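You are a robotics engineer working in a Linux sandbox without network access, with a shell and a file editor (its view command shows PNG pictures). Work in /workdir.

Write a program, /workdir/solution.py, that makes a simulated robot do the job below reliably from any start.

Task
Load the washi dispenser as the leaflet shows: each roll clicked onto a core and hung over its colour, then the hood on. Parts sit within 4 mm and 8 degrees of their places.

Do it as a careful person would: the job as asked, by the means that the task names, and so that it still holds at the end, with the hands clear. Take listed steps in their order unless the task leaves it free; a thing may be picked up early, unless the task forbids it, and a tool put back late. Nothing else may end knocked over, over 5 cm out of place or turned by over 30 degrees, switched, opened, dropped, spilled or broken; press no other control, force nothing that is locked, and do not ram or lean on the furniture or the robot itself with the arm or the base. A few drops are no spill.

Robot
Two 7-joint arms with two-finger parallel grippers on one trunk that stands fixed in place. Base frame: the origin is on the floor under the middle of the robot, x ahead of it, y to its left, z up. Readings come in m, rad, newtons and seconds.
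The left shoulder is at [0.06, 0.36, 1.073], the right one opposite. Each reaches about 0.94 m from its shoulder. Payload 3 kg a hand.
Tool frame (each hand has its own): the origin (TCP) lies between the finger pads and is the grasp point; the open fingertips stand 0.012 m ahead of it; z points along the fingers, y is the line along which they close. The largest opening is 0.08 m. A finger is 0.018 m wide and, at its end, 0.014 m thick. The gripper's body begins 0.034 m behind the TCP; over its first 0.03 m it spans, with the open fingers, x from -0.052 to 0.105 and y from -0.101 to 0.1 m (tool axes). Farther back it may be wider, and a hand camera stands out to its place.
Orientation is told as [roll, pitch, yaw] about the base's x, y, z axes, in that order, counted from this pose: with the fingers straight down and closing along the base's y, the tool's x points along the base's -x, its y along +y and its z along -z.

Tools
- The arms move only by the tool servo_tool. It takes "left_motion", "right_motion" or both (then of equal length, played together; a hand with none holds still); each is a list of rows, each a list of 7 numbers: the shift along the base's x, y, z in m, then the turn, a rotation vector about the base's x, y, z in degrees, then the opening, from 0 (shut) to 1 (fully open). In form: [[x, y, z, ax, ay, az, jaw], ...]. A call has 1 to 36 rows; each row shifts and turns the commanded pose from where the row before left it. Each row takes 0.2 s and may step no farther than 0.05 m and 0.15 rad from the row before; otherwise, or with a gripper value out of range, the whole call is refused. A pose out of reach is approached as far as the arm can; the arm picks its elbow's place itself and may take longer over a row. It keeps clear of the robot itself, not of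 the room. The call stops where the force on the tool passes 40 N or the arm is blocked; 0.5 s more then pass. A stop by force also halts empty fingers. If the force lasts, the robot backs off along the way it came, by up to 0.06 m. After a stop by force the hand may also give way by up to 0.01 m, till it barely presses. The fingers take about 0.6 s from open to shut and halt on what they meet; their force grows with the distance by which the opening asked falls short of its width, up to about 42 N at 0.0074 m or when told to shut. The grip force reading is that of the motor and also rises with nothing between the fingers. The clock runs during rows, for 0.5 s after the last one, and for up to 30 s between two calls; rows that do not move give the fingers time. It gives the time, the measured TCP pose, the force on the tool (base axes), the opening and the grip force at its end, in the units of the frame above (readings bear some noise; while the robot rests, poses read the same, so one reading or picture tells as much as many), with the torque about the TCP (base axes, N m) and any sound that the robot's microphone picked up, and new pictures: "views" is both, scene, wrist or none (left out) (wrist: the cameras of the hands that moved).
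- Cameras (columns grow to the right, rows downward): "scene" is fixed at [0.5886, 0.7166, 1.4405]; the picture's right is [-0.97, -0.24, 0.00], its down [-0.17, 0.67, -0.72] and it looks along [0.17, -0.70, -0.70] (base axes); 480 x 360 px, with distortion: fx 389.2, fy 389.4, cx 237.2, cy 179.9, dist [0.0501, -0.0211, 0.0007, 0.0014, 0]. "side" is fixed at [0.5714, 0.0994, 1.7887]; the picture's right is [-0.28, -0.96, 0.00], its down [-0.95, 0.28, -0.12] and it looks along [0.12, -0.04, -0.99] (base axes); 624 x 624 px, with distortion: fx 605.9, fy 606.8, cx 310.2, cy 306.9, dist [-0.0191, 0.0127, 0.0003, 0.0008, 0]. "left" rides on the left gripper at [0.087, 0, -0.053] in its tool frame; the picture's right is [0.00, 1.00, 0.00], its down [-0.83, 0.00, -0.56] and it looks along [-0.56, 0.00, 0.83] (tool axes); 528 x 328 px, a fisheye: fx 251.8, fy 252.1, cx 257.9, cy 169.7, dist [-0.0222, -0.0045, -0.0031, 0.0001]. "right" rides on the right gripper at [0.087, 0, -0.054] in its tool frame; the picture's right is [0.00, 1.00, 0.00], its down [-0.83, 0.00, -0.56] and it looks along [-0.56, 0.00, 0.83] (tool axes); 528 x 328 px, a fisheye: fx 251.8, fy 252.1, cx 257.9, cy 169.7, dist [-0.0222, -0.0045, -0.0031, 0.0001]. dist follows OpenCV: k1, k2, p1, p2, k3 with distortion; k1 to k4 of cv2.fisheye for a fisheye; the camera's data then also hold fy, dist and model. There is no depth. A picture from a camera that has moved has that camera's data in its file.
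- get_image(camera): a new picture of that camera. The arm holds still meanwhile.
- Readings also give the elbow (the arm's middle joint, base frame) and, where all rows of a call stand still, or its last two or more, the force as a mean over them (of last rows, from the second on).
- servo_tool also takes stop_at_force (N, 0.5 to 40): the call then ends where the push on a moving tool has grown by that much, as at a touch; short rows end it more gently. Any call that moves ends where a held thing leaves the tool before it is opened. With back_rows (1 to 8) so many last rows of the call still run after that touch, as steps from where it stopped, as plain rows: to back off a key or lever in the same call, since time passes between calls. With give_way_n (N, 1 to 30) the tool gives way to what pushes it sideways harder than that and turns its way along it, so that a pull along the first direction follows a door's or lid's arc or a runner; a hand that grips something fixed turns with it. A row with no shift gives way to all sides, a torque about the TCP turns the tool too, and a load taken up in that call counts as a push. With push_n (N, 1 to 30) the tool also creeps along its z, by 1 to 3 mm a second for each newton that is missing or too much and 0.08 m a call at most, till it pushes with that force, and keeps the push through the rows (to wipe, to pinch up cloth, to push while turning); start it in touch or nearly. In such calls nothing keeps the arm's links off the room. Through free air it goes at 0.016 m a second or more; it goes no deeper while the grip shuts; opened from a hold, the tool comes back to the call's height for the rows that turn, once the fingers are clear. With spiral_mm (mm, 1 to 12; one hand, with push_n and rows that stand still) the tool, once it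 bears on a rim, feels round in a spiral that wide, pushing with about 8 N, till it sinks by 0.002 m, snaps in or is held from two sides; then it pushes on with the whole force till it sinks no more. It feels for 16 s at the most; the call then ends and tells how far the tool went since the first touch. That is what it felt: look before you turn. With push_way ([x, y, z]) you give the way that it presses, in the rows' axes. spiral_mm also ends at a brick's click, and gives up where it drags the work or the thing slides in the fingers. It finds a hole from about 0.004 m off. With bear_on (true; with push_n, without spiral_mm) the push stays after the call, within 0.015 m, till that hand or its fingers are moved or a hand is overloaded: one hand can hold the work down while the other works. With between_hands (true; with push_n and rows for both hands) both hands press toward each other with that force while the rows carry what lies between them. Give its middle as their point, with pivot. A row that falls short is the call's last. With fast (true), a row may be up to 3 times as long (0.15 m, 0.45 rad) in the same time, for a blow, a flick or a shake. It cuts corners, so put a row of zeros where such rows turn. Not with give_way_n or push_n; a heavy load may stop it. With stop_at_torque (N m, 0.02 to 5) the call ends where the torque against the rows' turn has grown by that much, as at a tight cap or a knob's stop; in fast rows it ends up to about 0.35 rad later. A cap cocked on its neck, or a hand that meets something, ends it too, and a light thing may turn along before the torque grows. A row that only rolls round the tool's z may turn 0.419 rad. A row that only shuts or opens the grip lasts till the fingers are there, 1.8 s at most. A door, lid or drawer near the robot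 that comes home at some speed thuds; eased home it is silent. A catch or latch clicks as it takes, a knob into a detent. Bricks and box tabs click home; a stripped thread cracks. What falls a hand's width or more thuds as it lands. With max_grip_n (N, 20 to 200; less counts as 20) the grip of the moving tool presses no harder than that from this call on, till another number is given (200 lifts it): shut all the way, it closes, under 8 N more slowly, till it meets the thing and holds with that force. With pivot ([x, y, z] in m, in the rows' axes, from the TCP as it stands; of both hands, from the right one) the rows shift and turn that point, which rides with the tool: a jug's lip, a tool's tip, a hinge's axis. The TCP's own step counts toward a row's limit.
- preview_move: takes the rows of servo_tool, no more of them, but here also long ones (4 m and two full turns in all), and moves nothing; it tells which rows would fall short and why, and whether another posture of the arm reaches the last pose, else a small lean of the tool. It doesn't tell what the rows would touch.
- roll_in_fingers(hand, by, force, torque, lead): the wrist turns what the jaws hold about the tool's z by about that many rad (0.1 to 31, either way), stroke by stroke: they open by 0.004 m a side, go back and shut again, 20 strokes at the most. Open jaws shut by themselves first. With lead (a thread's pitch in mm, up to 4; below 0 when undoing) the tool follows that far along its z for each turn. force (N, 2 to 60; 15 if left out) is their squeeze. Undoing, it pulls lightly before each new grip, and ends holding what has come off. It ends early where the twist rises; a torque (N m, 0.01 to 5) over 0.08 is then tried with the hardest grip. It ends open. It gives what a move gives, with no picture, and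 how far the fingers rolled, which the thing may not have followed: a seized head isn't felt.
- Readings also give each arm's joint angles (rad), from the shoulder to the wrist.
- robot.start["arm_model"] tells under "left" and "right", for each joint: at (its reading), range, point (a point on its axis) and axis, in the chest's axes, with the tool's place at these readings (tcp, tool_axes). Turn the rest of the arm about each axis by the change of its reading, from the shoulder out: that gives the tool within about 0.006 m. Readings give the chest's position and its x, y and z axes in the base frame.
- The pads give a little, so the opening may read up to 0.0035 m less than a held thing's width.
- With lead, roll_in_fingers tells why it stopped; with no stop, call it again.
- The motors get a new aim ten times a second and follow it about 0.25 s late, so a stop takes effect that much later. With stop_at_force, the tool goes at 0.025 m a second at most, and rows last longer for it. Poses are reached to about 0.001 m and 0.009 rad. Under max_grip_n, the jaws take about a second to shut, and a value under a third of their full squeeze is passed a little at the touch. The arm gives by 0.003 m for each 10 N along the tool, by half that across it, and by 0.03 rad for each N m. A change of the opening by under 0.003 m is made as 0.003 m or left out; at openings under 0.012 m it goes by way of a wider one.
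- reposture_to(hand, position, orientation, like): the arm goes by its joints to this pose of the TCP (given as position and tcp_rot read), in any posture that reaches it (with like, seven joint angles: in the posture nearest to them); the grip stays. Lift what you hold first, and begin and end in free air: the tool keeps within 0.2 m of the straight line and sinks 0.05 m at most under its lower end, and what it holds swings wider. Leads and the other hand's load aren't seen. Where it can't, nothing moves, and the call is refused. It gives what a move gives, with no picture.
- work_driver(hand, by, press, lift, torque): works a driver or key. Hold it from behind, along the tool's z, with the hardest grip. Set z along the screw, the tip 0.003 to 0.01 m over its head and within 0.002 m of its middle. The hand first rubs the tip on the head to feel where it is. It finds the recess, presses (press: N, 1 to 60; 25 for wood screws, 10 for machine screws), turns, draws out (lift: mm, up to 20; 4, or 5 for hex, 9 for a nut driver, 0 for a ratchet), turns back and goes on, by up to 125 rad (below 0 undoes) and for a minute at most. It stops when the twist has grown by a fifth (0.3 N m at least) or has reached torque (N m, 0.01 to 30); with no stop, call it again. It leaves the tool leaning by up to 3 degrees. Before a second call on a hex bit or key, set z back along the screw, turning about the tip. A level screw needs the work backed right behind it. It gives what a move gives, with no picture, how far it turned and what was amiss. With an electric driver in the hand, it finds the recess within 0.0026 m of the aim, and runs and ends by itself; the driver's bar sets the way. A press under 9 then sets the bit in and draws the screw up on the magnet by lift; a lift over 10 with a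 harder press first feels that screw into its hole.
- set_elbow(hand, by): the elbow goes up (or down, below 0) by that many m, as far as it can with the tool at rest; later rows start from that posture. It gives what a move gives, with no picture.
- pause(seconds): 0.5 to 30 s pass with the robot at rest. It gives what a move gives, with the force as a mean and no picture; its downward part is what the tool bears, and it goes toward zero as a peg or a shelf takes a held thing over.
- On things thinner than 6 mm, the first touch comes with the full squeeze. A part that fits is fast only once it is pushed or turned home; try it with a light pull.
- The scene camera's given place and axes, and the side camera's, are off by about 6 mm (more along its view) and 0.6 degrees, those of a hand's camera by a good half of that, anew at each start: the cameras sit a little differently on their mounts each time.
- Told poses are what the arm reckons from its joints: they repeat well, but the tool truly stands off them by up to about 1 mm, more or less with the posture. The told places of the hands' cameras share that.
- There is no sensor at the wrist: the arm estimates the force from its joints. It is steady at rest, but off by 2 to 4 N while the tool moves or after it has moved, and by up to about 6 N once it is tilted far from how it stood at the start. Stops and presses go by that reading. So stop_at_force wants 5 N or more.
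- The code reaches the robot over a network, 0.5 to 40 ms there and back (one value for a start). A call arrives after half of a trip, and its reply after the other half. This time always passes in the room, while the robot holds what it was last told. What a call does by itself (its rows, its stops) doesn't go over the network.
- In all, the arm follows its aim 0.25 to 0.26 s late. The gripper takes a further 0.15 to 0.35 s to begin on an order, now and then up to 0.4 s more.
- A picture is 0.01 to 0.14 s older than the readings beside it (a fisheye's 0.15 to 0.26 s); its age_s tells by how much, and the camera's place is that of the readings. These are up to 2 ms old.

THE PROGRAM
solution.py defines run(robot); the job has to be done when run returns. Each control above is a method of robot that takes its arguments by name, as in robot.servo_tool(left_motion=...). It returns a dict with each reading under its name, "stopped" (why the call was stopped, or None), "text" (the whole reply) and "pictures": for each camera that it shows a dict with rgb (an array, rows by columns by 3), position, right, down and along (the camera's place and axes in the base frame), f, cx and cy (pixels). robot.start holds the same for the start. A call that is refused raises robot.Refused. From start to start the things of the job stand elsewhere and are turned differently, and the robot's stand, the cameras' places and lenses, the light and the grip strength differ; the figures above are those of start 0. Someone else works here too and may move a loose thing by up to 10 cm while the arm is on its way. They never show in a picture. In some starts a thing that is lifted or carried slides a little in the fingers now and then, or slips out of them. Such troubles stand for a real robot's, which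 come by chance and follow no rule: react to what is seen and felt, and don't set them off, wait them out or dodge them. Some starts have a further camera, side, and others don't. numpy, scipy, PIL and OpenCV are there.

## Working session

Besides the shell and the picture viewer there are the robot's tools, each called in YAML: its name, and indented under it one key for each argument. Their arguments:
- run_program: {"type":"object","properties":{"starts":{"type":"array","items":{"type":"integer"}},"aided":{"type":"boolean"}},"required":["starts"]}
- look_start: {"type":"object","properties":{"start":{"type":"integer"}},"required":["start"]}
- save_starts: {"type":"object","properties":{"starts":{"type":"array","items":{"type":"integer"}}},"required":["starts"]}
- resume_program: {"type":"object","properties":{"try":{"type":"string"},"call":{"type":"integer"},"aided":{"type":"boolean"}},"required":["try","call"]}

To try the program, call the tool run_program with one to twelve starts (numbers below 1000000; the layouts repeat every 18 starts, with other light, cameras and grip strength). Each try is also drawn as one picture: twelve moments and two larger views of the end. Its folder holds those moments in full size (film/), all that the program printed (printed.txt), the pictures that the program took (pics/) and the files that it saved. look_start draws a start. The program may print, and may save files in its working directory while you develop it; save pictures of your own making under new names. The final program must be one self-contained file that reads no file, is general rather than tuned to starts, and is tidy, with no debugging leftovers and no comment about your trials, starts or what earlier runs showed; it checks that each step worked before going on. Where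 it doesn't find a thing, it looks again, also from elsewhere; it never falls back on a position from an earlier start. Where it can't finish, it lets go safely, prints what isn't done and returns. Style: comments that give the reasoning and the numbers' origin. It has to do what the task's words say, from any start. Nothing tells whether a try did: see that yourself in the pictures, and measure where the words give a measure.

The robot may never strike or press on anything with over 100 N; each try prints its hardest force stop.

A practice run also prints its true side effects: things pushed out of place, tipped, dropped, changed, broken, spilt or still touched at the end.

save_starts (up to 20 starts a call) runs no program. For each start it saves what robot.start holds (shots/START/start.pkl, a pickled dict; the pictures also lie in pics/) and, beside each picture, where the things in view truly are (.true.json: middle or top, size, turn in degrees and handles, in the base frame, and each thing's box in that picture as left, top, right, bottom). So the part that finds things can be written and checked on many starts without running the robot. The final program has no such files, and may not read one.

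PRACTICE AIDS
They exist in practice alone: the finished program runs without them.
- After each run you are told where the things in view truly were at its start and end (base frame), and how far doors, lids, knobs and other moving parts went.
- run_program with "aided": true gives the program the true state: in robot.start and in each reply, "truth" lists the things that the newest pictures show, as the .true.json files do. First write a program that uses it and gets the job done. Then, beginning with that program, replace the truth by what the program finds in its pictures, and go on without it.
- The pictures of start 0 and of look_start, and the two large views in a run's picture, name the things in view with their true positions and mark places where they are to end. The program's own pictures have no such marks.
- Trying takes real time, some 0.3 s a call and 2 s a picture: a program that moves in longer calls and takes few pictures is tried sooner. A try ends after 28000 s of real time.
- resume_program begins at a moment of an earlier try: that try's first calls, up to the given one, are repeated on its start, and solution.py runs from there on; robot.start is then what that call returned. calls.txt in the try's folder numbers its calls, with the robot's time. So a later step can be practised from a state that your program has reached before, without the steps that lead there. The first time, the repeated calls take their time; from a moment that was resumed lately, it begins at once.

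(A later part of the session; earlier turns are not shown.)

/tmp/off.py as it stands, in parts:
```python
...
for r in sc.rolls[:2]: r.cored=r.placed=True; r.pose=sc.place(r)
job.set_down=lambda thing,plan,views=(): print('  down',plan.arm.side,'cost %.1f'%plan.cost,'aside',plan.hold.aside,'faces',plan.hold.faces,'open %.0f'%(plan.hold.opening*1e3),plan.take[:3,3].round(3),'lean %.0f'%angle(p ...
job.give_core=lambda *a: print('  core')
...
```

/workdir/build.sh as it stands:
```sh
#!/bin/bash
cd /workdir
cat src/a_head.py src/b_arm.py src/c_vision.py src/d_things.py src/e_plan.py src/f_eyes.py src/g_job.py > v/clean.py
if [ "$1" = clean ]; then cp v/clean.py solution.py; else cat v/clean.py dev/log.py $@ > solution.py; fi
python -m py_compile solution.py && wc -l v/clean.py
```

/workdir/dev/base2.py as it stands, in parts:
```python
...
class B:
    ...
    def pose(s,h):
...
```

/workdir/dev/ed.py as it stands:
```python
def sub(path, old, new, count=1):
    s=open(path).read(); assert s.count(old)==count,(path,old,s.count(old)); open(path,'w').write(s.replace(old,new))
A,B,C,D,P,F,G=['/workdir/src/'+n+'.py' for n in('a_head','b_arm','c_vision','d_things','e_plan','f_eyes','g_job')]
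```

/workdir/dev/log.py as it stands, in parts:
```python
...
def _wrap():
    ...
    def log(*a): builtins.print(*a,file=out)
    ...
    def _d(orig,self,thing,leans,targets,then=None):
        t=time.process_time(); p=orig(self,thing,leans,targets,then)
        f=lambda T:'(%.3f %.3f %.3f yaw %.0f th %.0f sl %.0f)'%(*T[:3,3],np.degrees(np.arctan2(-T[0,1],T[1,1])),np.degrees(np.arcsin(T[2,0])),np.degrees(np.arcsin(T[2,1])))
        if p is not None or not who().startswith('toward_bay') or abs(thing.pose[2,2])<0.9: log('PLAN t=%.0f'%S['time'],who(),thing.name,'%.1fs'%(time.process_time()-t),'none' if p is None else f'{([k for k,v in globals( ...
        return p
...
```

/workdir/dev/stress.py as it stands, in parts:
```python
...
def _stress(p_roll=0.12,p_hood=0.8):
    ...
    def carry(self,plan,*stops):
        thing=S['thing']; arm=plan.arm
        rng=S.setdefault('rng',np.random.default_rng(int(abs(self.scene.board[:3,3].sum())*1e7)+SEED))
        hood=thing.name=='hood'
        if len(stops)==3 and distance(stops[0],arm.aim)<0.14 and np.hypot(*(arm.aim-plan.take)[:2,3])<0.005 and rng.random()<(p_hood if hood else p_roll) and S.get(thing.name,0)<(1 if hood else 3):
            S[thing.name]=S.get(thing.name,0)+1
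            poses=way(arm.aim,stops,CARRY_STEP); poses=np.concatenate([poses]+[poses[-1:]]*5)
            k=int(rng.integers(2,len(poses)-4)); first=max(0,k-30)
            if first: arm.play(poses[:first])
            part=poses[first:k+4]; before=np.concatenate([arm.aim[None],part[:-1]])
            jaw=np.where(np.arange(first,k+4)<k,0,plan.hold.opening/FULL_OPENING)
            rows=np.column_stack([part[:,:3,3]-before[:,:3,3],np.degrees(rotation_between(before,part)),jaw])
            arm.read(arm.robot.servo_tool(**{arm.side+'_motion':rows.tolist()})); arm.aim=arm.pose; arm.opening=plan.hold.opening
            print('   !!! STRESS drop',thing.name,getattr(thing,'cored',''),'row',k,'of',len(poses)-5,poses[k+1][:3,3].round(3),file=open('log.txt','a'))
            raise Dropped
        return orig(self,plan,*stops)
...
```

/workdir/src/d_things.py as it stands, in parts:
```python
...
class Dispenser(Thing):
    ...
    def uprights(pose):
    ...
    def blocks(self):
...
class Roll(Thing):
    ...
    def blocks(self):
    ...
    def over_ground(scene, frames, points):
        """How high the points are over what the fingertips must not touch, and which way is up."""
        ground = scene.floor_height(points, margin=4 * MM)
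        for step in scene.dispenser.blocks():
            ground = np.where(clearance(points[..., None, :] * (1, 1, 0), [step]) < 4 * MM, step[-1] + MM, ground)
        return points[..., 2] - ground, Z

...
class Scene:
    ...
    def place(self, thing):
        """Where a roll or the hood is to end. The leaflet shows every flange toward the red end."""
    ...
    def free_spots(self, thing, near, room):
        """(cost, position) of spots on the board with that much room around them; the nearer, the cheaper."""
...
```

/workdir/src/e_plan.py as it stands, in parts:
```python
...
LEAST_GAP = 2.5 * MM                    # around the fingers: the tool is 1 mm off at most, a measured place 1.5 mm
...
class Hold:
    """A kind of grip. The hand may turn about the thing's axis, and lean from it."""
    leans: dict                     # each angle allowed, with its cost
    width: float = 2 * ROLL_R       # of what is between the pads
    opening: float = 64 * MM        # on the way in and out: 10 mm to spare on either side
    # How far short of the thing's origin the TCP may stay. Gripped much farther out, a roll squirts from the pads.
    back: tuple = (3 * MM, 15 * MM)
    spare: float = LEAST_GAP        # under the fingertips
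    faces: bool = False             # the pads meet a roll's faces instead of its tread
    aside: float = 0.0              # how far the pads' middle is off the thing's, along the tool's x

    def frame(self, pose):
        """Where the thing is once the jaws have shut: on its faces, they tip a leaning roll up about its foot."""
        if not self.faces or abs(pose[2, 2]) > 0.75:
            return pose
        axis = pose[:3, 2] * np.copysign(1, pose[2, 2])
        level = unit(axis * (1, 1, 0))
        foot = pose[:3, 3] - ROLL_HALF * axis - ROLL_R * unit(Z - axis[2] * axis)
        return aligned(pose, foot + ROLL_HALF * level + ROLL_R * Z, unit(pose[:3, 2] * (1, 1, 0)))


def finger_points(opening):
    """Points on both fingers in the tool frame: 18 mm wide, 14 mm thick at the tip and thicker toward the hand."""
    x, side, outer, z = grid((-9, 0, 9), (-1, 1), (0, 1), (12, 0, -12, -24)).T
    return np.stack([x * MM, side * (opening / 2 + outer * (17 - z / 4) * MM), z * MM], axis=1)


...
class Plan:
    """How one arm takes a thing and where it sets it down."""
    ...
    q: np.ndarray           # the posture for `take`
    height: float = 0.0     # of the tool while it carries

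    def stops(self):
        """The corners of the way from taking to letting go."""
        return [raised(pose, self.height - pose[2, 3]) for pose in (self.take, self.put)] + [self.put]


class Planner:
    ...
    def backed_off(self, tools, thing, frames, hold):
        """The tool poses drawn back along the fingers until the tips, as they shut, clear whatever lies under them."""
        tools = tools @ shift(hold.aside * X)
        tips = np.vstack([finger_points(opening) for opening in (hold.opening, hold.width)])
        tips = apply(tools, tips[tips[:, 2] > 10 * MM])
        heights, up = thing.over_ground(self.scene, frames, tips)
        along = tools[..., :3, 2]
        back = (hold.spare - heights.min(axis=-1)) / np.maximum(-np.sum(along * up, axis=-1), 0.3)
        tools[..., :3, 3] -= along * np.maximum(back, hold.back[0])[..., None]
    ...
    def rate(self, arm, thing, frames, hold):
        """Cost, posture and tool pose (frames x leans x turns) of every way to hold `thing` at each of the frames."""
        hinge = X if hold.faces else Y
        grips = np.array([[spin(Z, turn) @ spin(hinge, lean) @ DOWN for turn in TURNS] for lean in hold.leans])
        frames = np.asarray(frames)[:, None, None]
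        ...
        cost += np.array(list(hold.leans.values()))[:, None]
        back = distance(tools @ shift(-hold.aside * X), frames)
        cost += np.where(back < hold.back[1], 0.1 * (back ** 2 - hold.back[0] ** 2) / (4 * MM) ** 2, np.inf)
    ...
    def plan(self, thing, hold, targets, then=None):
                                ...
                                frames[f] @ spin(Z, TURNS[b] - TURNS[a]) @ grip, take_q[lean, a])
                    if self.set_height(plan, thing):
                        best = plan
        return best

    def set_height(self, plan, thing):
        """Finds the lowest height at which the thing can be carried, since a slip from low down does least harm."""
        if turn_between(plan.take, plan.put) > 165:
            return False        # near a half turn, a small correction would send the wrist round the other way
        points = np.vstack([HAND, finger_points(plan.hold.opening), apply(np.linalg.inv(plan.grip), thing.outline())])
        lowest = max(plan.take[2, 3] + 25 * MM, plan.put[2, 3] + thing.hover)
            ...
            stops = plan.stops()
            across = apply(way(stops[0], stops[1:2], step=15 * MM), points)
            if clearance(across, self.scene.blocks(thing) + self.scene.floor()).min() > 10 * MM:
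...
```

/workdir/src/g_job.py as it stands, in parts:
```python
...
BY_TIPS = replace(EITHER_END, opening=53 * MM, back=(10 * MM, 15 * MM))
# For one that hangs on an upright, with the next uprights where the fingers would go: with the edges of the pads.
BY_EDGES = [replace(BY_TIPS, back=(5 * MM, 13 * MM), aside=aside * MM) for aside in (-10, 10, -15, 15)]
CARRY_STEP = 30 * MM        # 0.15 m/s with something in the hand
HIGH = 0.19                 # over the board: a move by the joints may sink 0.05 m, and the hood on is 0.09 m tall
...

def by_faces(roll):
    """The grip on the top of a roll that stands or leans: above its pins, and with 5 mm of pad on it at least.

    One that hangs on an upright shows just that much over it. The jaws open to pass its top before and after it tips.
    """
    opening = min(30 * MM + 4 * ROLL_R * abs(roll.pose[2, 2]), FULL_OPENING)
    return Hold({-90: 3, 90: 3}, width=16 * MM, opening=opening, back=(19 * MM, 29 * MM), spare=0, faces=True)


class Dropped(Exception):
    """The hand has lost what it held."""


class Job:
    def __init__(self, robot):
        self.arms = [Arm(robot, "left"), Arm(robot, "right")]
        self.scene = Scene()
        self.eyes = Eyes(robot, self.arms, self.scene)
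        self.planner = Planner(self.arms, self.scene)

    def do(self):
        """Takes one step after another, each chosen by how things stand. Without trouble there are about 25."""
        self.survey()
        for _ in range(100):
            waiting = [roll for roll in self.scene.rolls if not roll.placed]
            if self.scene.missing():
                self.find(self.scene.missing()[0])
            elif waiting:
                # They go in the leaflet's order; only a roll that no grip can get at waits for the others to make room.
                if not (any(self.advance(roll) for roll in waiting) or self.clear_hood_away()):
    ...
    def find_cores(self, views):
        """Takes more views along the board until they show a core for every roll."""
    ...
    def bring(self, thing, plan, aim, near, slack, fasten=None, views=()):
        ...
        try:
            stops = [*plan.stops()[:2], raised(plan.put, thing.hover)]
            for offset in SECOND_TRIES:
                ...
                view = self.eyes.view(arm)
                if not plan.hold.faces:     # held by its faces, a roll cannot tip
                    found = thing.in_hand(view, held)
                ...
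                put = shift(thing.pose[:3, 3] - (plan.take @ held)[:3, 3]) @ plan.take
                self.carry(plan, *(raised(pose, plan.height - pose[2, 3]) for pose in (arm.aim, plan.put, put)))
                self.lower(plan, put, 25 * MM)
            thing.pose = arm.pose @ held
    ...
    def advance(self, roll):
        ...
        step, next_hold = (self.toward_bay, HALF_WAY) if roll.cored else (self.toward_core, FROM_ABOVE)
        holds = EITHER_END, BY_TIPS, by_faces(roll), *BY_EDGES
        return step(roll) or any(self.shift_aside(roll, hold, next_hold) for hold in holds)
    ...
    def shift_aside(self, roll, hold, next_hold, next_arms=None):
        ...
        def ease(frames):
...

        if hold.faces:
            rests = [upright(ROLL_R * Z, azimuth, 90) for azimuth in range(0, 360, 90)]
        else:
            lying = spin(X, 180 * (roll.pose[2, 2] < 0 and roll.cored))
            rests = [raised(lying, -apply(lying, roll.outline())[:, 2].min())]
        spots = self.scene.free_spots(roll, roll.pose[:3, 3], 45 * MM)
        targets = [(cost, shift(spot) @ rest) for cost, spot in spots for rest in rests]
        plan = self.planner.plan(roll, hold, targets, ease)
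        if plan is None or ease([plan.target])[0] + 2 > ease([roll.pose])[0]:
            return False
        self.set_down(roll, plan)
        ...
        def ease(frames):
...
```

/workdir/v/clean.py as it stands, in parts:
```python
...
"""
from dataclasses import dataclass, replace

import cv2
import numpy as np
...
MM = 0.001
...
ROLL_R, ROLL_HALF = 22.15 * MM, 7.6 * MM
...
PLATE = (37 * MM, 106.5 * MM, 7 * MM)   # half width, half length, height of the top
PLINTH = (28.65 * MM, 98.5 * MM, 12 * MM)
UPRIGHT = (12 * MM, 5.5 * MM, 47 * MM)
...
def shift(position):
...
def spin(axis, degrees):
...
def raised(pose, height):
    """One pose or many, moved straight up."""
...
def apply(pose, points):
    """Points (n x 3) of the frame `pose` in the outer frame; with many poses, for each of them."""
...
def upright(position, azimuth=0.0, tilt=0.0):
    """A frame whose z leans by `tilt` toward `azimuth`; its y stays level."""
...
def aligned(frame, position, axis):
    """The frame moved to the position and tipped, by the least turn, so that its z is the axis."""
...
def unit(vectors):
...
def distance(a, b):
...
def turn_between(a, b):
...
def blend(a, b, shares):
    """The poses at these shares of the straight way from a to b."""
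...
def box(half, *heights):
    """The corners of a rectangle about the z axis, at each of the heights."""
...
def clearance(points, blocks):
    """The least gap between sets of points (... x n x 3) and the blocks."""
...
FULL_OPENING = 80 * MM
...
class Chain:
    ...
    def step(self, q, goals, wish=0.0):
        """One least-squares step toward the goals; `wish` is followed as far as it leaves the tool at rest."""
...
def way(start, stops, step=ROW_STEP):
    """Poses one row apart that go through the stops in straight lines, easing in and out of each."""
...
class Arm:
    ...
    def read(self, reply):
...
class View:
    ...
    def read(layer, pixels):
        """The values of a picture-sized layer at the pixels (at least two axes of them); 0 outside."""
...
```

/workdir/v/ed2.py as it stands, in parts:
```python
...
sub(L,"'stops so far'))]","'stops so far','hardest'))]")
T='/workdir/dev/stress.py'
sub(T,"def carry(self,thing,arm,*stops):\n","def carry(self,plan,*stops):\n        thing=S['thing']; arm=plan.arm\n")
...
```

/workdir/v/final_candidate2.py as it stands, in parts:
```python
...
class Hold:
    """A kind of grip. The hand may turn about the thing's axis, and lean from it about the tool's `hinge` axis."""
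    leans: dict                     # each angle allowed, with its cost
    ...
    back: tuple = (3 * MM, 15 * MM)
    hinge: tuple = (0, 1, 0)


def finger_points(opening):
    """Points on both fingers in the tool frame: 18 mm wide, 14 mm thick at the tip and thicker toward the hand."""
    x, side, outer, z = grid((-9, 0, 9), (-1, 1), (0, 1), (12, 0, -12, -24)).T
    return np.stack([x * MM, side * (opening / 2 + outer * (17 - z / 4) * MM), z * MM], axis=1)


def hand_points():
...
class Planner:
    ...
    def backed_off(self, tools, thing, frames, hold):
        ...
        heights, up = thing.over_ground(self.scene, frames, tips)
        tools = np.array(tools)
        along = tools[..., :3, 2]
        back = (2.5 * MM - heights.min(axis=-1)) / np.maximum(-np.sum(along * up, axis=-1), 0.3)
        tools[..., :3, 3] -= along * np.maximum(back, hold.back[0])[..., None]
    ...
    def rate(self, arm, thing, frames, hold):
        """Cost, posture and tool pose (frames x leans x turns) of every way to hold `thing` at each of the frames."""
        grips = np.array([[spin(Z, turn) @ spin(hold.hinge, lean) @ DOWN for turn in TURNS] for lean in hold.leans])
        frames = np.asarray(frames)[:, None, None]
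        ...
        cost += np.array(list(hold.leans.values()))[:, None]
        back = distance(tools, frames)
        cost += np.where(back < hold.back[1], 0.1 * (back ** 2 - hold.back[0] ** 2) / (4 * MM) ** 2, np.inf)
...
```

```bash
cd /workdir && cat > ss.sh <<'E'
#!/bin/bash
for d in $(ls -dv /workdir/runs/$1_*); do echo "== $(basename $d)"; grep -E "STATE|STRESS|PLAN.*(left|right)|pick failed|missing after|at 40 N|play .* 1 aim|NOGRIP" $d/log.txt | awk '/STRESS/{printf "\n%s |", substr($3,1,1); next} /STATE/{$1="";$2="";$3="";$4="";printf " S%s", $0; next} /NOGRIP/{if(n!=NR-1)printf " NOGRIP"; n=NR; next} /PLAN/{printf " <%s>",substr($7,1,7); next} /pick failed/{printf " pf"; next} /at 40 N/{printf " 40N"; next} /play/{for(i=1;i<=NF;i++) if($i=="w") printf " w%.0f",$(i+1)*1000; next} {printf " LOST"}' | tr -s ' ' | grep -E "\] tilt [3-9][0-9]|40N|NOGRIP|\|$" | cut -c1-${2:-330}; done
E
chmod +x ss.sh; ./ss.sh 042
```

```text
== 042_start0
o | S [ 9. 0. 34.] tilt 58 az 3 <FACES> w0 w16 w77 pf <FACES> pf LOST S [33. 4. 33.] tilt 90 az 0 <FACES> w13 <FROM_AB> w41
o | S [ -1. -33. 35.] tilt 62 az -155 <FACES> pf <FACES> pf <FACES> w0 w16 w74 pf <FACES> pf <FACES> w0 w16 w75 pf <FACES> pf <FROM_AB> pf <FROM_AB> 40N pf <FROM_AB> 40N pf <FROM_AB> pf <FROM_AB> pf <FROM_AB> pf <FROM_AB> pf <FROM_AB> pf <FROM_AB> pf <FROM_AB> pf <FROM_AB> pf <FROM_AB> pf <FACES> w6 w16 w76 pf <FACES> pf LOST S 
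y | S [14. 21. 14.] tilt 23 az 0 NOGRIP
== 042_start1
y | S [ 22. -202. 22.] tilt 90 az -180 <FACES> w14 <FROM_AB> <FROM_AB> pf <FROM_AB> w41
b | S [-19. -7. 34.] tilt 90 az 179 <FACES> w14 <FROM_AB> <FROM_AB> w40
p | S [12. 1. 35.] tilt 77 az -18 <FACES> pf <FACES> w14 <FROM_AB> w41
o | S [ 13. -92. 34.] tilt 58 az 1 <FACES> w0 w16 w78 pf <FACES> pf <FROM_AB> pf <FROM_AB> pf <FROM_AB> pf <FROM_AB> w41 <FROM_AB> w41
== 042_start2
y | S [ 2. -42. 54.] tilt 2 az -175 <FROM_AB> <FROM_AB> w41 40N <FROM_AB> w41
g | S [-14. -95. 36.] tilt 62 az -157 <FACES> w14 <FROM_AB> pf <FROM_AB> w41
== 042_start3
o | S [-15. -93. 36.] tilt 67 az -159 <FACES> w14 <FROM_AB> <FROM_AB> w41
y | S [ 10. -62. 35.] tilt 67 az -1 <FACES> w14 <FROM_AB> pf <FROM_AB> <FROM_AB> pf <FROM_AB> w41
== 042_start4
y | S [-15. 33. 35.] tilt 68 az 163 <FACES> w14 <FROM_AB> w41
g | S [-15. -27. 35.] tilt 72 az 159 <FACES> w14 <FROM_AB> w41
g |
== 042_start5
y | S [-19. -44. 34.] tilt 90 az 180 <FACES> w14 <FROM_AB> pf <FROM_AB> <FROM_AB> pf <FROM_AB> w41
g |
```

```bash
cd /workdir && awk '/STRESS/{n++} n>=1' runs/042_start0/log.txt | grep -n -E "STATE|PLAN.*(left|right)|confirm|search|play" | grep -A44 "\[ *9\. *0\. *34" | cut -c1-215 | sed 's/shift_aside<advance<advance//'; echo; for s in 4 5; do tac runs/042_start$s/log.txt | awk '{print} /STRESS/{exit}' | tac | grep search | cut -c1-170 | head -8; done
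```

```text
85:   STATE orange roll bare [ 9.  0. 34.] tilt 58 az 3
98:PLAN t=556 shift_aside< orange roll 6.9s FACES left cost 23.0 (0.763 0.082 0.811 yaw -88 th -11 sl 0) -> (0.618 0.094 0.800 yaw -90 th -0 sl -0) h 0.858
100:    confirm orange roll True ag 0.97 sight 0.87 (0.7516 0.0761 0.7840 t56) moved 1.7 mm 1.3 deg err [0.6 1.1 1. ] tilt 57
101:      play left 1 12 aim [0.7648 0.0824 0.8111] err [-0.1  0.3  0.7] F [1.0, 0.2, 0.6] w 0.0779  
102:      play left 1 aim [0.7648 0.0824 0.8111] err [1.2 1.1 5.7] F [-1.0, 2.2, 10.8] w 0.0  
103:      play left 1 aim [0.7648 0.0824 0.8111] err [0.9 1.2 6.4] F [0.1, 0.4, 1.2] w 0.016  
104:      play left 1 aim [0.7648 0.0824 0.8111] err [0.9 1.2 6.3] F [0.1, 0.4, 1.3] w 0.0773  
118:PLAN t=586 shift_aside< orange roll 6.5s FACES left cost 24.8 (0.765 0.082 0.811 yaw 93 th 12 sl -0) -> (0.618 0.099 0.799 yaw 90 th 10 sl -0) h 0.857
120:    confirm orange roll !!! LOST ag 0.26 sight 0.99 (0.7516 0.0761 0.7840 t56) ([0.774, 0.079, 0.783], 90)
124:    search orange roll 0.2s (0.7765 0.0799 0.7764 t89) ag 0.97 sight 0.85 ev 64 err [ 2.5  0.9 -6.6] tilt 90 !!! ([0.774, 0.079, 0.783], 90)
127:    search orange roll 0.6s (0.7733 0.0799 0.7823 t90) ag 0.81 sight 0.83 ev 120 err [-0.7  0.9 -0.7] tilt 90 ([0.774, 0.079, 0.783], 90)
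128:   STATE orange roll bare [33.  4. 33.] tilt 90 az 0
141:PLAN t=615 shift_aside< orange roll 6.2s FACES left cost 24.4 (0.773 0.080 0.810 yaw 90 th 0 sl -0) -> (0.638 0.084 0.797 yaw 90 th 20 sl 0) h 0.865
143:    confirm orange roll True ag 0.95 sight 1.00 (0.7733 0.0792 0.7813 t91) moved 1.2 mm 0.6 deg err [-0.7  0.2 -1.7] tilt 90
144:      play left 1 12 aim [0.7737 0.0792 0.8095] err [-0.1  0.4 -0. ] F [-0.2, 0.6, 0.5] w 0.0304  
145:      play left 1 aim [0.7737 0.0792 0.8095] err [-0.1  0.3 -0. ] F [0.0, 0.6, 0.7] w 0.0134  
147:      play left 1 6 aim [0.6379 0.0841 0.7935] err [-0.4 -0.7  2.8] F [0.4, 0.4, 1.6] w 0.0134 ['stopped in row 1 (left hand): the force on the tool changed by as much as was asked; the c'] 
150:PLAN t=641 toward_core<advance<advance orange roll 0.1s FROM_ABOVE left cost 8.6 (0.633 0.073 0.774 yaw -180 th 44 sl -10) -> (0.777 0.245 0.794 yaw -70 th -45 sl -0) h 0.852
152:    confirm orange roll True ag 0.99 sight 1.00 (0.6367 0.0745 0.7707 t90) moved 1.6 mm 0.8 deg err [-1.3 -0.5 -0.3] tilt 90
153:      play left 1 12 aim [0.6333 0.0739 0.7741] err [-0.1  0.  -0.1] F [-3.4, 1.3, 2.9] w 0.0646  
154:      play left 1 aim [0.6333 0.0739 0.7741] err [-0.1  0.1  0. ] F [-3.3, 1.3, 2.8] w 0.0409  
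157:    search orange roll 1.0s (0.7391 0.0425 0.7849 t58) ag 0.94 sight 0.64 ev 50 err [-0.9  0.5  0.9] tilt 120 ([0.74, 0.042, 0.784], 120)
160:    search orange roll 5.5s (0.7391 0.0421 0.7847 t62) ag 0.78 sight 0.66 ev 86 err [-0.9  0.1  0.7] tilt 120 ([0.74, 0.042, 0.784], 120)
161:   STATE orange roll bare [ -1. -33.  35.] tilt 62 az -155
174:PLAN t=686 shift_aside< orange roll 9.1s FACES right cost 20.7 (0.732 0.030 0.812 yaw 115 th -16 sl 0) -> (0.638 0.069 0.799 yaw 90 th -10 sl -0) h 0.857
176:    confirm orange roll True ag 0.89 sight 0.50 (0.7411 0.0390 0.7868 t61) moved 4.3 mm 2.0 deg err [ 1.1 -3.   2.8] tilt 120 !!!
190:PLAN t=714 shift_aside< orange roll 9.0s FACES left cost 19.1 (0.731 0.032 0.810 yaw -66 th 5 sl -0) -> (0.638 0.066 0.794 yaw -90 th 20 sl 0) h 0.862
192:    confirm orange roll True ag 0.91 sight 0.66 (0.7398 0.0425 0.7848 t60) moved 4.3 mm 5.1 deg err [-0.2  0.5  0.8] tilt 120
206:PLAN t=738 shift_aside< orange roll 8.9s FACES left cost 21.1 (0.731 0.033 0.811 yaw -61 th 8 sl -0) -> (0.638 0.065 0.796 yaw -90 th 20 sl -0) h 0.864
208:    confirm orange roll True ag 0.95 sight 0.67 (0.7396 0.0427 0.7851 t60) moved 0.5 mm 0.9 deg err [-0.4  0.7  1.1] tilt 120
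209:      play left 1 12 aim [0.7312 0.0332 0.8107] err [-0.1 -0.2  0.5] F [0.5, 0.0, 0.2] w 0.073  
210:      play left 1 aim [0.7312 0.0332 0.8107] err [ 0.1 -2.   5.5] F [0.0, -1.5, 8.7] w 0.0  
211:      play left 1 aim [0.7312 0.0332 0.8107] err [-0.2 -2.   5.9] F [1.1, 0.2, -0.6] w 0.016  
212:      play left 1 aim [0.7312 0.0332 0.8107] err [-0.1 -2.   6. ] F [1.1, 0.2, -0.6] w 0.0736  
226:PLAN t=760 shift_aside< orange roll 8.5s FACES right cost 20.5 (0.734 0.029 0.812 yaw 120 th -19 sl 0) -> (0.638 0.069 0.800 yaw 90 th -10 sl 0) h 0.858
228:    confirm orange roll True ag 0.81 sight 0.70 (0.7252 0.0389 0.7847 t60) moved 14.9 mm 10.0 deg err [ 0.2 -0.1  0.7] tilt 121
242:PLAN t=782 shift_aside< orange roll 8.7s FACES left cost 22.3 (0.714 0.034 0.810 yaw -71 th 3 sl -0) -> (0.638 0.065 0.795 yaw -90 th 20 sl 0) h 0.853
244:    confirm orange roll True ag 0.97 sight 0.95 (0.7243 0.0400 0.7836 t58) moved 1.8 mm 1.6 deg err [-0.7  1.  -0.4] tilt 121
245:      play left 1 12 aim [0.7126 0.0344 0.81  ] err [-0.2  0.6 -0.4] F [1.3, -0.3, 1.6] w 0.0736  
246:      play left 1 aim [0.7126 0.0344 0.81  ] err [ 0.9 -1.6  6.4] F [-1.8, -0.8, 9.9] w 0.0  
247:      play left 1 aim [0.7126 0.0344 0.81  ] err [ 1.3 -1.4  6.2] F [-0.4, -0.3, 0.3] w 0.016  
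248:      play left 1 aim [0.7126 0.0344 0.81  ] err [ 1.3 -1.4  6.3] F [-0.4, -0.3, 0.3] w 0.0748  
262:PLAN t=813 shift_aside< orange roll 9.0s FACES right cost 22.8 (0.713 0.034 0.810 yaw 109 th -3 sl 0) -> (0.638 0.074 0.798 yaw 90 th 0 sl 0) h 0.856
264:    confirm orange roll True ag 0.81 sight 1.00 (0.7076 0.0347 0.7823 t58) moved 17.6 mm 2.6 deg err [-0.4  1.7 -0.7] tilt 121
266:PLAN t=835 shift_aside<shift_aside<toward_core<advance<advanc orange roll 1.1s FROM_ABOVE left cost 12.4 (0.703 0.031 0.793 yaw -175 th 22 sl -18) -> (0.614 0.079 0.767 yaw -50 th -33 sl 0) h 0.828

    search green roll 3.4s (0.7351 0.0445 0.7820 t14) ag 0.65 sight 0.47 ev 19 err [-4.9  2.5 14. ] tilt 0 !!! ([0.74, 0.042, 0.768], 0)
    search green roll 5.9s None ([0.74, 0.042, 0.768], 0)
    search green roll 0.2s (0.7408 0.0408 0.7677 t6) ag 0.90 sight 0.38 ev 26 err [ 0.8 -1.2 -0.3] tilt 0 ([0.74, 0.042, 0.768], 0)
    search green roll 6.3s (0.7366 0.0469 0.7767 t26) ag 0.54 sight 0.35 ev 22 err [-3.4  4.9  8.7] tilt 0 !!! ([0.74, 0.042, 0.768], 0)
    search green roll 3.3s (0.7399 0.0402 0.7727 t11) ag 0.74 sight 0.43 ev 22 err [-0.1 -1.8  4.7] tilt 0 !!! ([0.74, 0.042, 0.768], 0)
    search green roll 5.5s None ([0.74, 0.042, 0.768], 0)
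    search green roll 0.9s (0.7423 0.0395 0.7626 t18) ag 0.89 sight 0.40 ev 22 err [ 2.3 -2.5 -5.4] tilt 0 !!! ([0.74, 0.042, 0.768], 0)
    search green roll 6.7s (0.7380 0.0451 0.7734 t11) ag 0.58 sight 0.35 ev 26 err [-2.   3.1  5.4] tilt 0 !!! ([0.74, 0.042, 0.768], 0)
    search green roll 0.2s (0.4600 -0.0621 0.7673 t57) ag 0.91 sight 0.57 ev 20 err [  7.   -5.1 -16.7] tilt 57 !!! ([0.453, -0.057, 0.784], 57)
    search green roll 6.4s (0.4533 -0.0571 0.7848 t53) ag 0.68 sight 0.56 ev 28 err [ 0.3 -0.1  0.8] tilt 57 ([0.453, -0.057, 0.784], 57)
    search green roll 0.2s (0.4584 -0.0649 0.7665 t56) ag 0.91 sight 0.44 ev 19 err [  5.4  -7.9 -17.5] tilt 57 !!! ([0.453, -0.057, 0.784], 57)
    search green roll 6.6s (0.4582 -0.0571 0.7765 t55) ag 0.57 sight 0.58 ev 22 err [ 5.2 -0.1 -7.5] tilt 57 !!! ([0.453, -0.057, 0.784], 57)
    search green roll 0.2s (0.4579 -0.0568 0.7679 t55) ag 0.82 sight 0.52 ev 25 err [  4.9   0.2 -16.1] tilt 57 !!! ([0.453, -0.057, 0.784], 57)
    search green roll 6.9s (0.4534 -0.0569 0.7844 t53) ag 0.61 sight 0.55 ev 21 err [0.4 0.1 0.4] tilt 57 ([0.453, -0.057, 0.784], 57)
    search green roll 0.8s (0.4535 -0.0583 0.7775 t59) ag 0.83 sight 0.68 ev 38 err [ 0.5 -1.3 -6.5] tilt 57 !!! ([0.453, -0.057, 0.784], 57)
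    search green roll 6.2s (0.4601 -0.0614 0.7730 t53) ag 0.54 sight 0.49 ev 16 err [  7.1  -4.4 -11. ] tilt 57 !!! ([0.453, -0.057, 0.784], 57)
```

```bash
cd /workdir && python3 - <<'E'
import sys; sys.path.insert(0,'dev')
from ed import *
sub(A,'''from dataclasses import dataclass, replace
''','''from dataclasses import dataclass, replace
from itertools import permutations
''')
sub(P,'''        """Where the thing is once the jaws have shut: on its faces, they tip a leaning roll up about its foot."""
        if not self.faces or abs(pose[2, 2]) > 0.75:
            return pose
''','''        """Where the thing is once the jaws have shut: on its faces, they tip a leaning roll up about its foot.

        That goes up to a lean of 28 degrees; beyond it, a finger over the uprights meets the tread and rides over.
        """
        if not self.faces or abs(pose[2, 2]) > np.sin(np.radians(28)):
            return pose
''')
sub(P,'''    height: float = 0.0     # of the tool while it carries

    def stops(self):
        """The corners of the way from taking to letting go."""
        return [raised(pose, self.height - pose[2, 3]) for pose in (self.take, self.put)] + [self.put]
''','''    via: tuple = ()         # points over which the way bends
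    height: float = 0.0     # of the tool while it carries

    def stops(self):
        """The corners of the way from taking to letting go. The hand turns evenly along it."""
        points = np.array([self.take[:3, 3], *self.via, self.put[:3, 3]])
        points[:, 2] = self.height
        gone = np.append(0, np.cumsum(np.linalg.norm(np.diff(points, axis=0), axis=1) + 1e-9))
        corners = blend(self.take, self.put, gone / gone[-1])
        corners[:, :3, 3] = points
        return [*corners, self.put]
''')
sub(P,'''                    if self.set_height(plan, thing):
                        best = plan
        return best

    def set_height(self, plan, thing):
        """Finds the lowest height at which the thing can be carried, since a slip from low down does least harm."""
        if turn_between(plan.take, plan.put) > 165:
            return False        # near a half turn, a small correction would send the wrist round the other way
        points =''','''                    if self.set_way(plan, thing):
                        best = plan
        return best

    def set_way(self, plan, thing):
        """Finds a way past dispenser and hood rather than over them: on those, a roll that falls can get caught."""
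        if turn_between(plan.take, plan.put) > 165:
            return False        # near a half turn, a small correction would send the wrist round the other way
        dispenser, hood = self.scene.dispenser, self.scene.hood
        traps = [dispenser.uprights(dispenser.pose), *(() if thing is hood else hood.blocks())]
        berth = ROLL_R + 16 * MM        # a roll falls for 0.1 s, and goes on by 15 mm meanwhile

        def cost(via):
            """The way's length; where it runs over a trap it counts sixfold."""
            points = np.array([plan.take[:3, 3], *via, plan.put[:3, 3]]) * (1, 1, 0)
            over = clearance(np.linspace(points[:-1], points[1:], 40)[..., None, :], traps) < berth
            return np.linalg.norm(np.diff(points, axis=0), axis=1) @ (1 + 5 * over.mean(axis=0))

        corners = apply(dispenser.pose, box(np.add(PLATE[:2], berth), 0))
        detours = sorted((via for count in (1, 2) for via in permutations(corners, count)), key=cost)
        for plan.via in [via for via in detours[:3] if cost(via) < cost(()) - 20 * MM] + [()]:
            if self.set_height(plan, thing):
                return True
        return False

    def set_height(self, plan, thing):
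        """Finds the lowest height at which the thing can be carried, since a fall from low down does least harm."""
        points =''')
sub(P,'''way(stops[0], stops[1:2], step=15 * MM)''','''way(stops[0], stops[1:-1], step=15 * MM)''')
sub(G,'''[*plan.stops()[:2], raised''','''[*plan.stops()[:-1], raised''')
sub(G,'''                self.carry(plan, *(raised(pose, plan.height - pose[2, 3]) for pose in (arm.aim, plan.put, put)))
''','''                stops = arm.aim, *reversed(plan.stops()[1:-1]), put
                self.carry(plan, *(raised(pose, plan.height - pose[2, 3]) for pose in stops))
''')
sub(G,'''BY_EDGES = [replace(BY_TIPS, back=(5 * MM, 13 * MM), aside=aside * MM) for aside in (-10, 10, -15, 15)]
''','''BY_EDGES = [Hold({90 + side * lean: 0 for side in (-1, 1) for lean in (15, 30, 45, 135, 150, 165)}, opening=53 * MM,
                 back=(5 * MM, 13 * MM), aside=aside * MM) for aside in (-10, 10, -15, 15)]
''')
sub(G,'''        if hold.faces:
            rests = [upright(ROLL_R * Z, azimuth, 90) for azimuth in range(0, 360, 90)]
''','''        if hold.faces or hold.aside:
            rests = [upright(ROLL_R * Z, azimuth, 90) for azimuth in range(0, 360, 90)]
''')
sub(G,'''        spots = self.scene.free_spots(roll, roll.pose[:3, 3], 45 * MM)
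        targets = [(cost, shift(spot) @ rest) for cost, spot in spots for rest in rests]
        plan = self.planner.plan(roll, hold, targets, ease)
        if plan is None or ease([plan.target])[0] + 2 > ease([roll.pose])[0]:
''','''        spots = self.scene.free_spots(roll, roll.pose[:3, 3], 45 * MM)
        targets = [(cost, shift(spot) @ rest) for cost, spot in spots for rest in rests]
        plan = self.planner.plan(roll, hold, targets, ease)
        if plan is None or ease([plan.target])[0] + 2 > ease([roll.pose])[0]:
''')
sub('dev/log.py',"h {p.height:.3f}'","h {p.height:.3f} via {len(p.via)}'")
sub('dev/stress.py',"len(stops)==3","len(stops)>=3")
s=open('/tmp/off.py').read()
import re
s=re.sub(r"in \(\(-15.*\)\):","in ((-15,35,56,180),(12,33,59,-21),(10,34,57,2),(-10,34,57,180),(9,34,58,3),(13,34,57,0),(-13,34,57,170),(0,35,60,-155),(-12,35,61,-172)):",s)
open('/tmp/off.py','w').write(s)
E
./build.sh; export OMP_NUM_THREADS=1 OPENBLAS_NUM_THREADS=1; python3 /tmp/off.py
```

```text
1763 v/clean.py
-15 35 56 180
  down right cost 18.1 aside -0.01 faces False open 53 [0.615 0.044 0.79 ] lean 4 put lean 30
   True 8.6s
12 33 59 -21
   False 1.4s
-23 32 89 -164
  down left cost 22.9 aside 0.0 faces True open 32 [0.617 0.044 0.809] lean 0 put lean 10
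   True 13.8s
19 36 83 62
  down left cost 22.8 aside 0.0 faces True open 41 [0.66  0.046 0.809] lean 0 put lean 10
   True 13.4s
14 35 64 24
  down left cost 23.0 aside 0.0 faces True open 69 [0.664 0.048 0.809] lean 0 put lean 10
   True 13.4s
19 36 80 -51
  down right cost 22.6 aside 0.0 faces True open 45 [0.661 0.041 0.809] lean 0 put lean 20
   True 14.0s
10 34 57 2
   False 1.3s
16 35 74 -15
  down right cost 23.1 aside 0.0 faces True open 54 [0.662 0.042 0.809] lean 0 put lean 20
   True 13.2s
53 21 90 39
  down left cost 17.2 aside 0.0 faces True open 30 [0.697 0.039 0.788] lean 20 put lean 40
   True 13.2s
```

```bash
cd /workdir && python3 - <<'E'
import sys,re; sys.path.insert(0,'dev')
from ed import *
s=open(P).read()
a=s.index('    spare: float = LEAST_GAP'); b=s.index('def finger_points')
s=s[:a]+'''    hinge: tuple = (0, 1, 0)
    spare: float = LEAST_GAP        # under the fingertips
    stand: object = None            # for a roll that leans: gives the standing pose that the grip is laid out for

    def frame(self, pose):
        return self.stand(pose) if self.stand else pose


'''+s[b:]
open(P,'w').write(s)
sub(P,'''and lean from it."""''','''and lean from it about the tool's `hinge` axis."""''')
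sub(P,'''        tools = tools @ shift(hold.aside * X)
''','')
sub(P,'''        along = tools[..., :3, 2]
''','''        tools = np.array(tools)
        along = tools[..., :3, 2]
''')
sub(P,'''        hinge = X if hold.faces else Y
''','')
sub(P,'spin(hinge, lean)','spin(hold.hinge, lean)')
sub(P,'distance(tools @ shift(-hold.aside * X), frames)','distance(tools, frames)')
sub(D,'''        for step in scene.dispenser.blocks():
            ground = np.where(clearance(points[..., None, :] * (1, 1, 0), [step]) < 4 * MM, step[-1] + MM, ground)
''','''        for step, margin in zip(scene.dispenser.blocks(), (4 * MM, 2.5 * MM)):
            ground = np.where(clearance(points[..., None, :] * (1, 1, 0), [step]) < margin, step[-1] + MM, ground)
''')
s=open(G).read()
a=s.index('# For one that hangs on an upright'); b=s.index('CARRY_STEP =')
s=s[:a]+s[b:]
a=s.index('def by_faces'); b=s.index('class Dropped')
s=s[:a]+'''def by_faces(roll):
    """The grip on the top of a roll that stands or leans: above its pins, and with 5 mm of pad on it at least."""
    def tipped_up(pose):
        """The jaws tip it up about its foot. From a lean of 28 degrees on, a finger would ride over its tread."""
        if abs(pose[2, 2]) > np.sin(np.radians(28)):
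            return pose
        axis = np.copysign(1, pose[2, 2]) * pose[:3, 2]
        foot = pose[:3, 3] - ROLL_HALF * axis - ROLL_R * unit(Z - axis[2] * axis)
        return aligned(pose, foot + ROLL_HALF * unit(axis * (1, 1, 0)) + ROLL_R * Z, unit(pose[:3, 2] * (1, 1, 0)))

    opening = min(30 * MM + 4 * ROLL_R * abs(roll.pose[2, 2]), FULL_OPENING)      # so that its leaning top fits in
    return Hold({-90: 3, 90: 3}, 16 * MM, opening, back=(19 * MM, 29 * MM), hinge=X, spare=0, stand=tipped_up)


def by_edges(dispenser):
    """The grip on a roll that is hooked on an upright: down beside the row of them, on what sticks out of it."""
    def beside(pose):
        local = np.linalg.inv(dispenser.pose) @ pose
        side = np.copysign(1, local[0, 2] * local[2, 2] if abs(local[2, 2]) > 0.3 else local[0, 3])
        # Half a finger is 9 mm wide, and 3 mm stay free.
        stand = dispenser.pose @ shift((side * (UPRIGHT[0] + 12 * MM), local[1, 3], PLINTH[2] + ROLL_R))
        if distance(stand, pose) > ROLL_R or abs(local[0, 2]) < 0.5:
            return pose
        return aligned(pose, stand[:3, 3], np.copysign(1, local[0, 2]) * stand[:3, 0])

    return Hold({-90: 3, 90: 3}, opening=56 * MM, stand=beside)


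'''+s[b:]
open(G,'w').write(s)
sub(G,'''                if not plan.hold.faces:     # held by its faces, a roll cannot tip''','''                if not plan.hold.stand:     # a roll that is only being freed needs no measuring''')
sub(G,'by_faces(roll), *BY_EDGES','by_faces(roll), by_edges(self.scene.dispenser)')
sub(G,'if hold.faces or hold.aside:','if hold.stand:')
sub('dev/log.py','''["FACES" if leans.faces else "aside%.0f"%(leans.aside*1000)]''','''["FACES" if leans.width<0.02 else "EDGES"]''')
s=open('/tmp/off.py').read()
s=re.sub(r"for x,z,t,az in.*:\n","for x,z,t,az in ((-15,35,56,180),(12,33,59,-21),(10,34,57,2),(-10,34,57,180),(13,34,57,0),(0,35,60,-155),(-12,35,63,-172)):\n",s)
s=s.replace("'aside',plan.hold.aside,'faces',plan.hold.faces,","")
open('/tmp/off.py','w').write(s)
E
./build.sh dev/stress_disp.py; export OMP_NUM_THREADS=1 OPENBLAS_NUM_THREADS=1; python3 /tmp/off.py
```

```text
1769 v/clean.py
-15 35 56 180
  down left cost 20.9 open 56 [0.616 0.044 0.786] lean 0 put lean 0
   True 10.8s
12 33 59 -21
  down left cost 21.8 open 56 [0.664 0.044 0.786] lean 4 put lean 0
   True 11.0s
10 34 57 2
  down left cost 21.6 open 56 [0.664 0.044 0.786] lean 1 put lean 0
   True 11.1s
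-10 34 57 180
  down left cost 20.9 open 56 [0.616 0.044 0.786] lean 0 put lean 0
   True 10.9s
13 34 57 0
  down left cost 21.5 open 56 [0.664 0.044 0.786] lean 0 put lean 0
   True 10.9s
0 35 60 -155
   False 1.2s
-12 35 63 -172
  down left cost 22.3 open 70 [0.617 0.042 0.809] lean 0 put lean 0
   True 14.4s
```

```bash
cd /workdir && cat > dev/r3008.py <<'E'


def _two():
    survey = Job.survey
    def s(self):
        survey(self)
        for r in self.scene.rolls[:2]:
            r.cored, r.placed, r.pose = True, True, self.scene.place(r)
        self.scene.rolls[2].pose = None
        self.scene.rolls[2].last = np.array([0.63, 0.05, 0.76])
    Job.survey = s
    Job.find_cores = lambda self, views: (setattr(self.scene, 'cores', self.eyes.find_cores(views)), setattr(self.scene, 'posts', [shift((x, y, 0.79)) for x in (0.59, 0.68) for y in (0.24, 0.318, 0.396)]))
_two()
E
./build.sh dev/r3008.py
```

```text
1769 v/clean.py
```

resume_program:
  try: "040_start3008"
  call: 158
  aided: true

```text
start 3008: the program ran to its end; ended at 820 s after 287 calls; force stops 1, the hardest at 40 N; side effects: none; picture: runs/043_start3008/film.png
truly, at the start (base frame, m): tape core middle [0.59, 0.24, 0.79], turned 90.0 degrees; tape core middle [0.59, 0.318, 0.79], turned 90.0 degrees; tape core middle [0.59, 0.396, 0.79], turned 90.0 degrees; tape core middle [0.68, 0.24, 0.79], turned 90.0 degrees; tape core middle [0.68, 0.318, 0.79], turned 90.0 degrees; tape core middle [0.68, 0.396, 0.79], turned 90.0 degrees; dust hood middle [0.818, -0.132, 0.786], turned 84.0 degrees; red washi roll middle [0.77, 0.096, 0.756], turned 63.0 degrees; orange washi roll middle [0.549, -0.235, 0.756], turned 71.0 degrees; yellow washi roll middle [0.659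, -0.177, 0.756], turned 22.0 degrees; green washi roll middle [0.68, -0.246, 0.756], turned 90.0 degrees; blue washi roll middle [0.56, 0.098, 0.756], turned -29.0 degrees; purple washi roll middle [0.602, -0.383, 0.747], turned 82.0 degrees; washi dispenser middle [0.64, 0.075, 0.772], turned -90.0 degrees; loading board middle [0.64, 0.075, 0.76], turned -90.0 degrees
truly, at the end (base frame, m): tape core middle [0.64, 0.154, 0.786], turned 0.0 degrees; tape core middle [0.64, 0.091, 0.786], turned 0.0 degrees; tape core middle [0.64, -0.003, 0.786], turned 180.0 degrees; tape core middle [0.64, 0.121, 0.786], turned 0.0 degrees; tape core middle [0.64, 0.059, 0.786], turned 0.0 degrees; tape core middle [0.64, 0.028, 0.786], turned -180.0 degrees; dust hood middle [0.64, 0.075, 0.795], turned 91.0 degrees; red washi roll middle [0.64, 0.154, 0.786], turned 0.0 degrees; orange washi roll middle [0.64, 0.121, 0.786], turned 0.0 degrees; yellow washi roll middle [0.64, 0.091, 0.786], turned 0.0 degrees; green washi roll middle [0.64, 0.059, 0.786], turned 0.0 degrees; blue washi roll middle [0.64, 0.028, 0.786], turned 0.0 degrees; purple washi roll middle [0.64, -0.003, 0.786], turned 180.0 degrees
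```

```bash
cd /workdir && grep -n -E "PLAN.*(left|right)|pick failed|at 40 N|!!!|DONE" runs/043_start3008/log.txt | sed 's/<advance//g' | cut -c1-215; grep -n -B4 -A2 "at 40 N" runs/043_start3008/log.txt | cut -c1-260
```

```text
17:    core !!! none ag 0.07 sight 0.70
18:    core !!! none ag 0.08 sight 1.00
19:    cores 4 !!!
42:PLAN t=355 shift_aside yellow roll 11.2s FACES right cost 22.4 (0.617 0.050 0.810 yaw 73 th 1 sl 0) -> (0.538 0.024 0.796 yaw 90 th 20 sl 0) h 0.864 via 0
49:    !!! missing after bring yellow roll
55:PLAN t=397 toward_core yellow roll 0.2s FROM_ABOVE left cost 0.7 (0.571 0.001 0.764 yaw -10 th -2 sl 0) -> (0.590 0.318 0.798 yaw 30 th 0 sl -0) h 0.846 via 0
67:PLAN t=429 toward_bay yellow roll 1.1s HALF_WAY right cost 3.1 (0.589 0.316 0.793 yaw 60 th -45 sl -0) -> (0.538 -0.008 0.774 yaw -90 th 44 sl 10) h 0.842 via 0
76:PLAN t=460 toward_bay yellow roll 0.1s ACROSS left cost 0.3 (0.538 -0.006 0.775 yaw -90 th -0 sl -0) -> (0.640 0.091 0.790 yaw -90 th 0 sl 0) h 0.838 via 0
90:PLAN t=489 shift_aside<toward_core green roll 4.0s FROM_ABOVE right cost 2.0 (0.680 -0.246 0.765 yaw -20 th 7 sl 0) -> (0.619 -0.185 0.762 yaw 10 th -0 sl -0) h 0.810 via 0
93:    !! pick failed green roll
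94:PLAN t=505 toward_core green roll 0.2s FROM_ABOVE left cost 4.5 (0.677 -0.243 0.766 yaw -40 th -24 sl -0) -> (0.676 0.317 0.799 yaw 20 th -24 sl 0) h 0.847 via 1
106:PLAN t=539 toward_bay green roll 0.4s HALF_WAY left cost 3.2 (0.679 0.317 0.793 yaw 60 th -44 sl 0) -> (0.538 -0.008 0.774 yaw -90 th 44 sl 10) h 0.852 via 1
115:PLAN t=562 toward_bay green roll 0.1s ACROSS left cost 0.2 (0.538 -0.006 0.775 yaw -90 th 0 sl -0) -> (0.640 0.060 0.790 yaw -90 th 0 sl 0) h 0.838 via 0
129:PLAN t=582 toward_core blue roll 0.2s FROM_ABOVE left cost 1.4 (0.558 0.098 0.765 yaw 0 th -9 sl -0) -> (0.678 0.395 0.798 yaw 20 th -12 sl -0) h 0.846 via 1
141:PLAN t=608 toward_bay blue roll 0.4s HALF_WAY left cost 2.4 (0.680 0.398 0.793 yaw -100 th -45 sl -0) -> (0.538 -0.028 0.774 yaw -90 th 45 sl 0) h 0.832 via 1
150:PLAN t=634 toward_bay blue roll 0.2s ACROSS left cost 0.2 (0.539 -0.026 0.775 yaw -90 th 0 sl -0) -> (0.640 0.028 0.790 yaw -90 th 0 sl 0) h 0.838 via 0
164:PLAN t=653 shift_aside<toward_core purple roll 1.5s FROM_ABOVE right cost 3.3 (0.601 -0.385 0.757 yaw 45 th -8 sl -2) -> (0.559 -0.245 0.767 yaw 70 th -0 sl 0) h 0.815 via 0
167:    !! pick failed purple roll
168:PLAN t=667 shift_aside<toward_core purple roll 1.5s FROM_ABOVE right cost 2.6 (0.601 -0.383 0.755 yaw 45 th -0 sl -0) -> (0.559 -0.245 0.764 yaw 60 th -0 sl -0) h 0.812 via 0
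175:      play right 1 6 aim [ 0.5588 -0.2465  0.7595] err [ 0.7 -0.6  4.8] F [-1.8, 0.3, 1.2] w 0.0407 ['stopped in row 1 (right hand): the force on the tool passed its limit at 40 N (the reading'] 
177:PLAN t=685 toward_core purple roll 0.3s FROM_ABOVE left cost 0.8 (0.559 -0.246 0.764 yaw -70 th 0 sl -0) -> (0.590 0.396 0.796 yaw -20 th -0 sl -0) h 0.844 via 0
189:PLAN t=720 toward_bay purple roll 0.5s HALF_WAY left cost 2.4 (0.591 0.398 0.793 yaw -110 th -45 sl -0) -> (0.538 -0.028 0.774 yaw -90 th 45 sl -0) h 0.832 via 0
198:PLAN t=743 toward_bay purple roll 0.1s ACROSS left cost 0.2 (0.538 -0.026 0.774 yaw -90 th 0 sl -0) -> (0.640 -0.003 0.790 yaw -90 th 0 sl -0) h 0.838 via 0
230:PLAN t=786 cover hood 0.2s BY_KNOB right cost 2.1 (0.822 -0.131 0.821 yaw 4 th -3 sl 1) -> (0.639 0.075 0.832 yaw 10 th -12 sl 0) h 0.897 via 0
243:DONE t=815 cpu 55 views 62
171-      play right 1 12 aim [ 0.6014 -0.3831  0.755 ] err [-0.1 -0.6  0.3] F [-0.5, 3.0, -0.3] w 0.0637  
172-      play right 1 aim [ 0.6014 -0.3831  0.755 ] err [-0.1 -0.6  0.4] F [-0.9, 2.7, 0.3] w 0.0407  
173-  view 47 set_down<shift_aside right [ 0.559 -0.246  0.812]
174-    in_hand purple roll ag 0.95 slid [-0.1  0.3  0.4] turned 0.3 err [-0.5  0.2  1.1] tilt 0
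175:      play right 1 6 aim [ 0.5588 -0.2465  0.7595] err [ 0.7 -0.6  4.8] F [-1.8, 0.3, 1.2] w 0.0407 ['stopped in row 1 (right hand): the force on the tool passed its limit at 40 N (the reading'] 
176-    lower 0.8 
177-PLAN t=685 toward_core<advance purple roll 0.3s FROM_ABOVE left cost 0.8 (0.559 -0.246 0.764 yaw -70 th 0 sl -0) -> (0.590 0.396 0.796 yaw -20 th -0 sl -0) h 0.844 via 0
```

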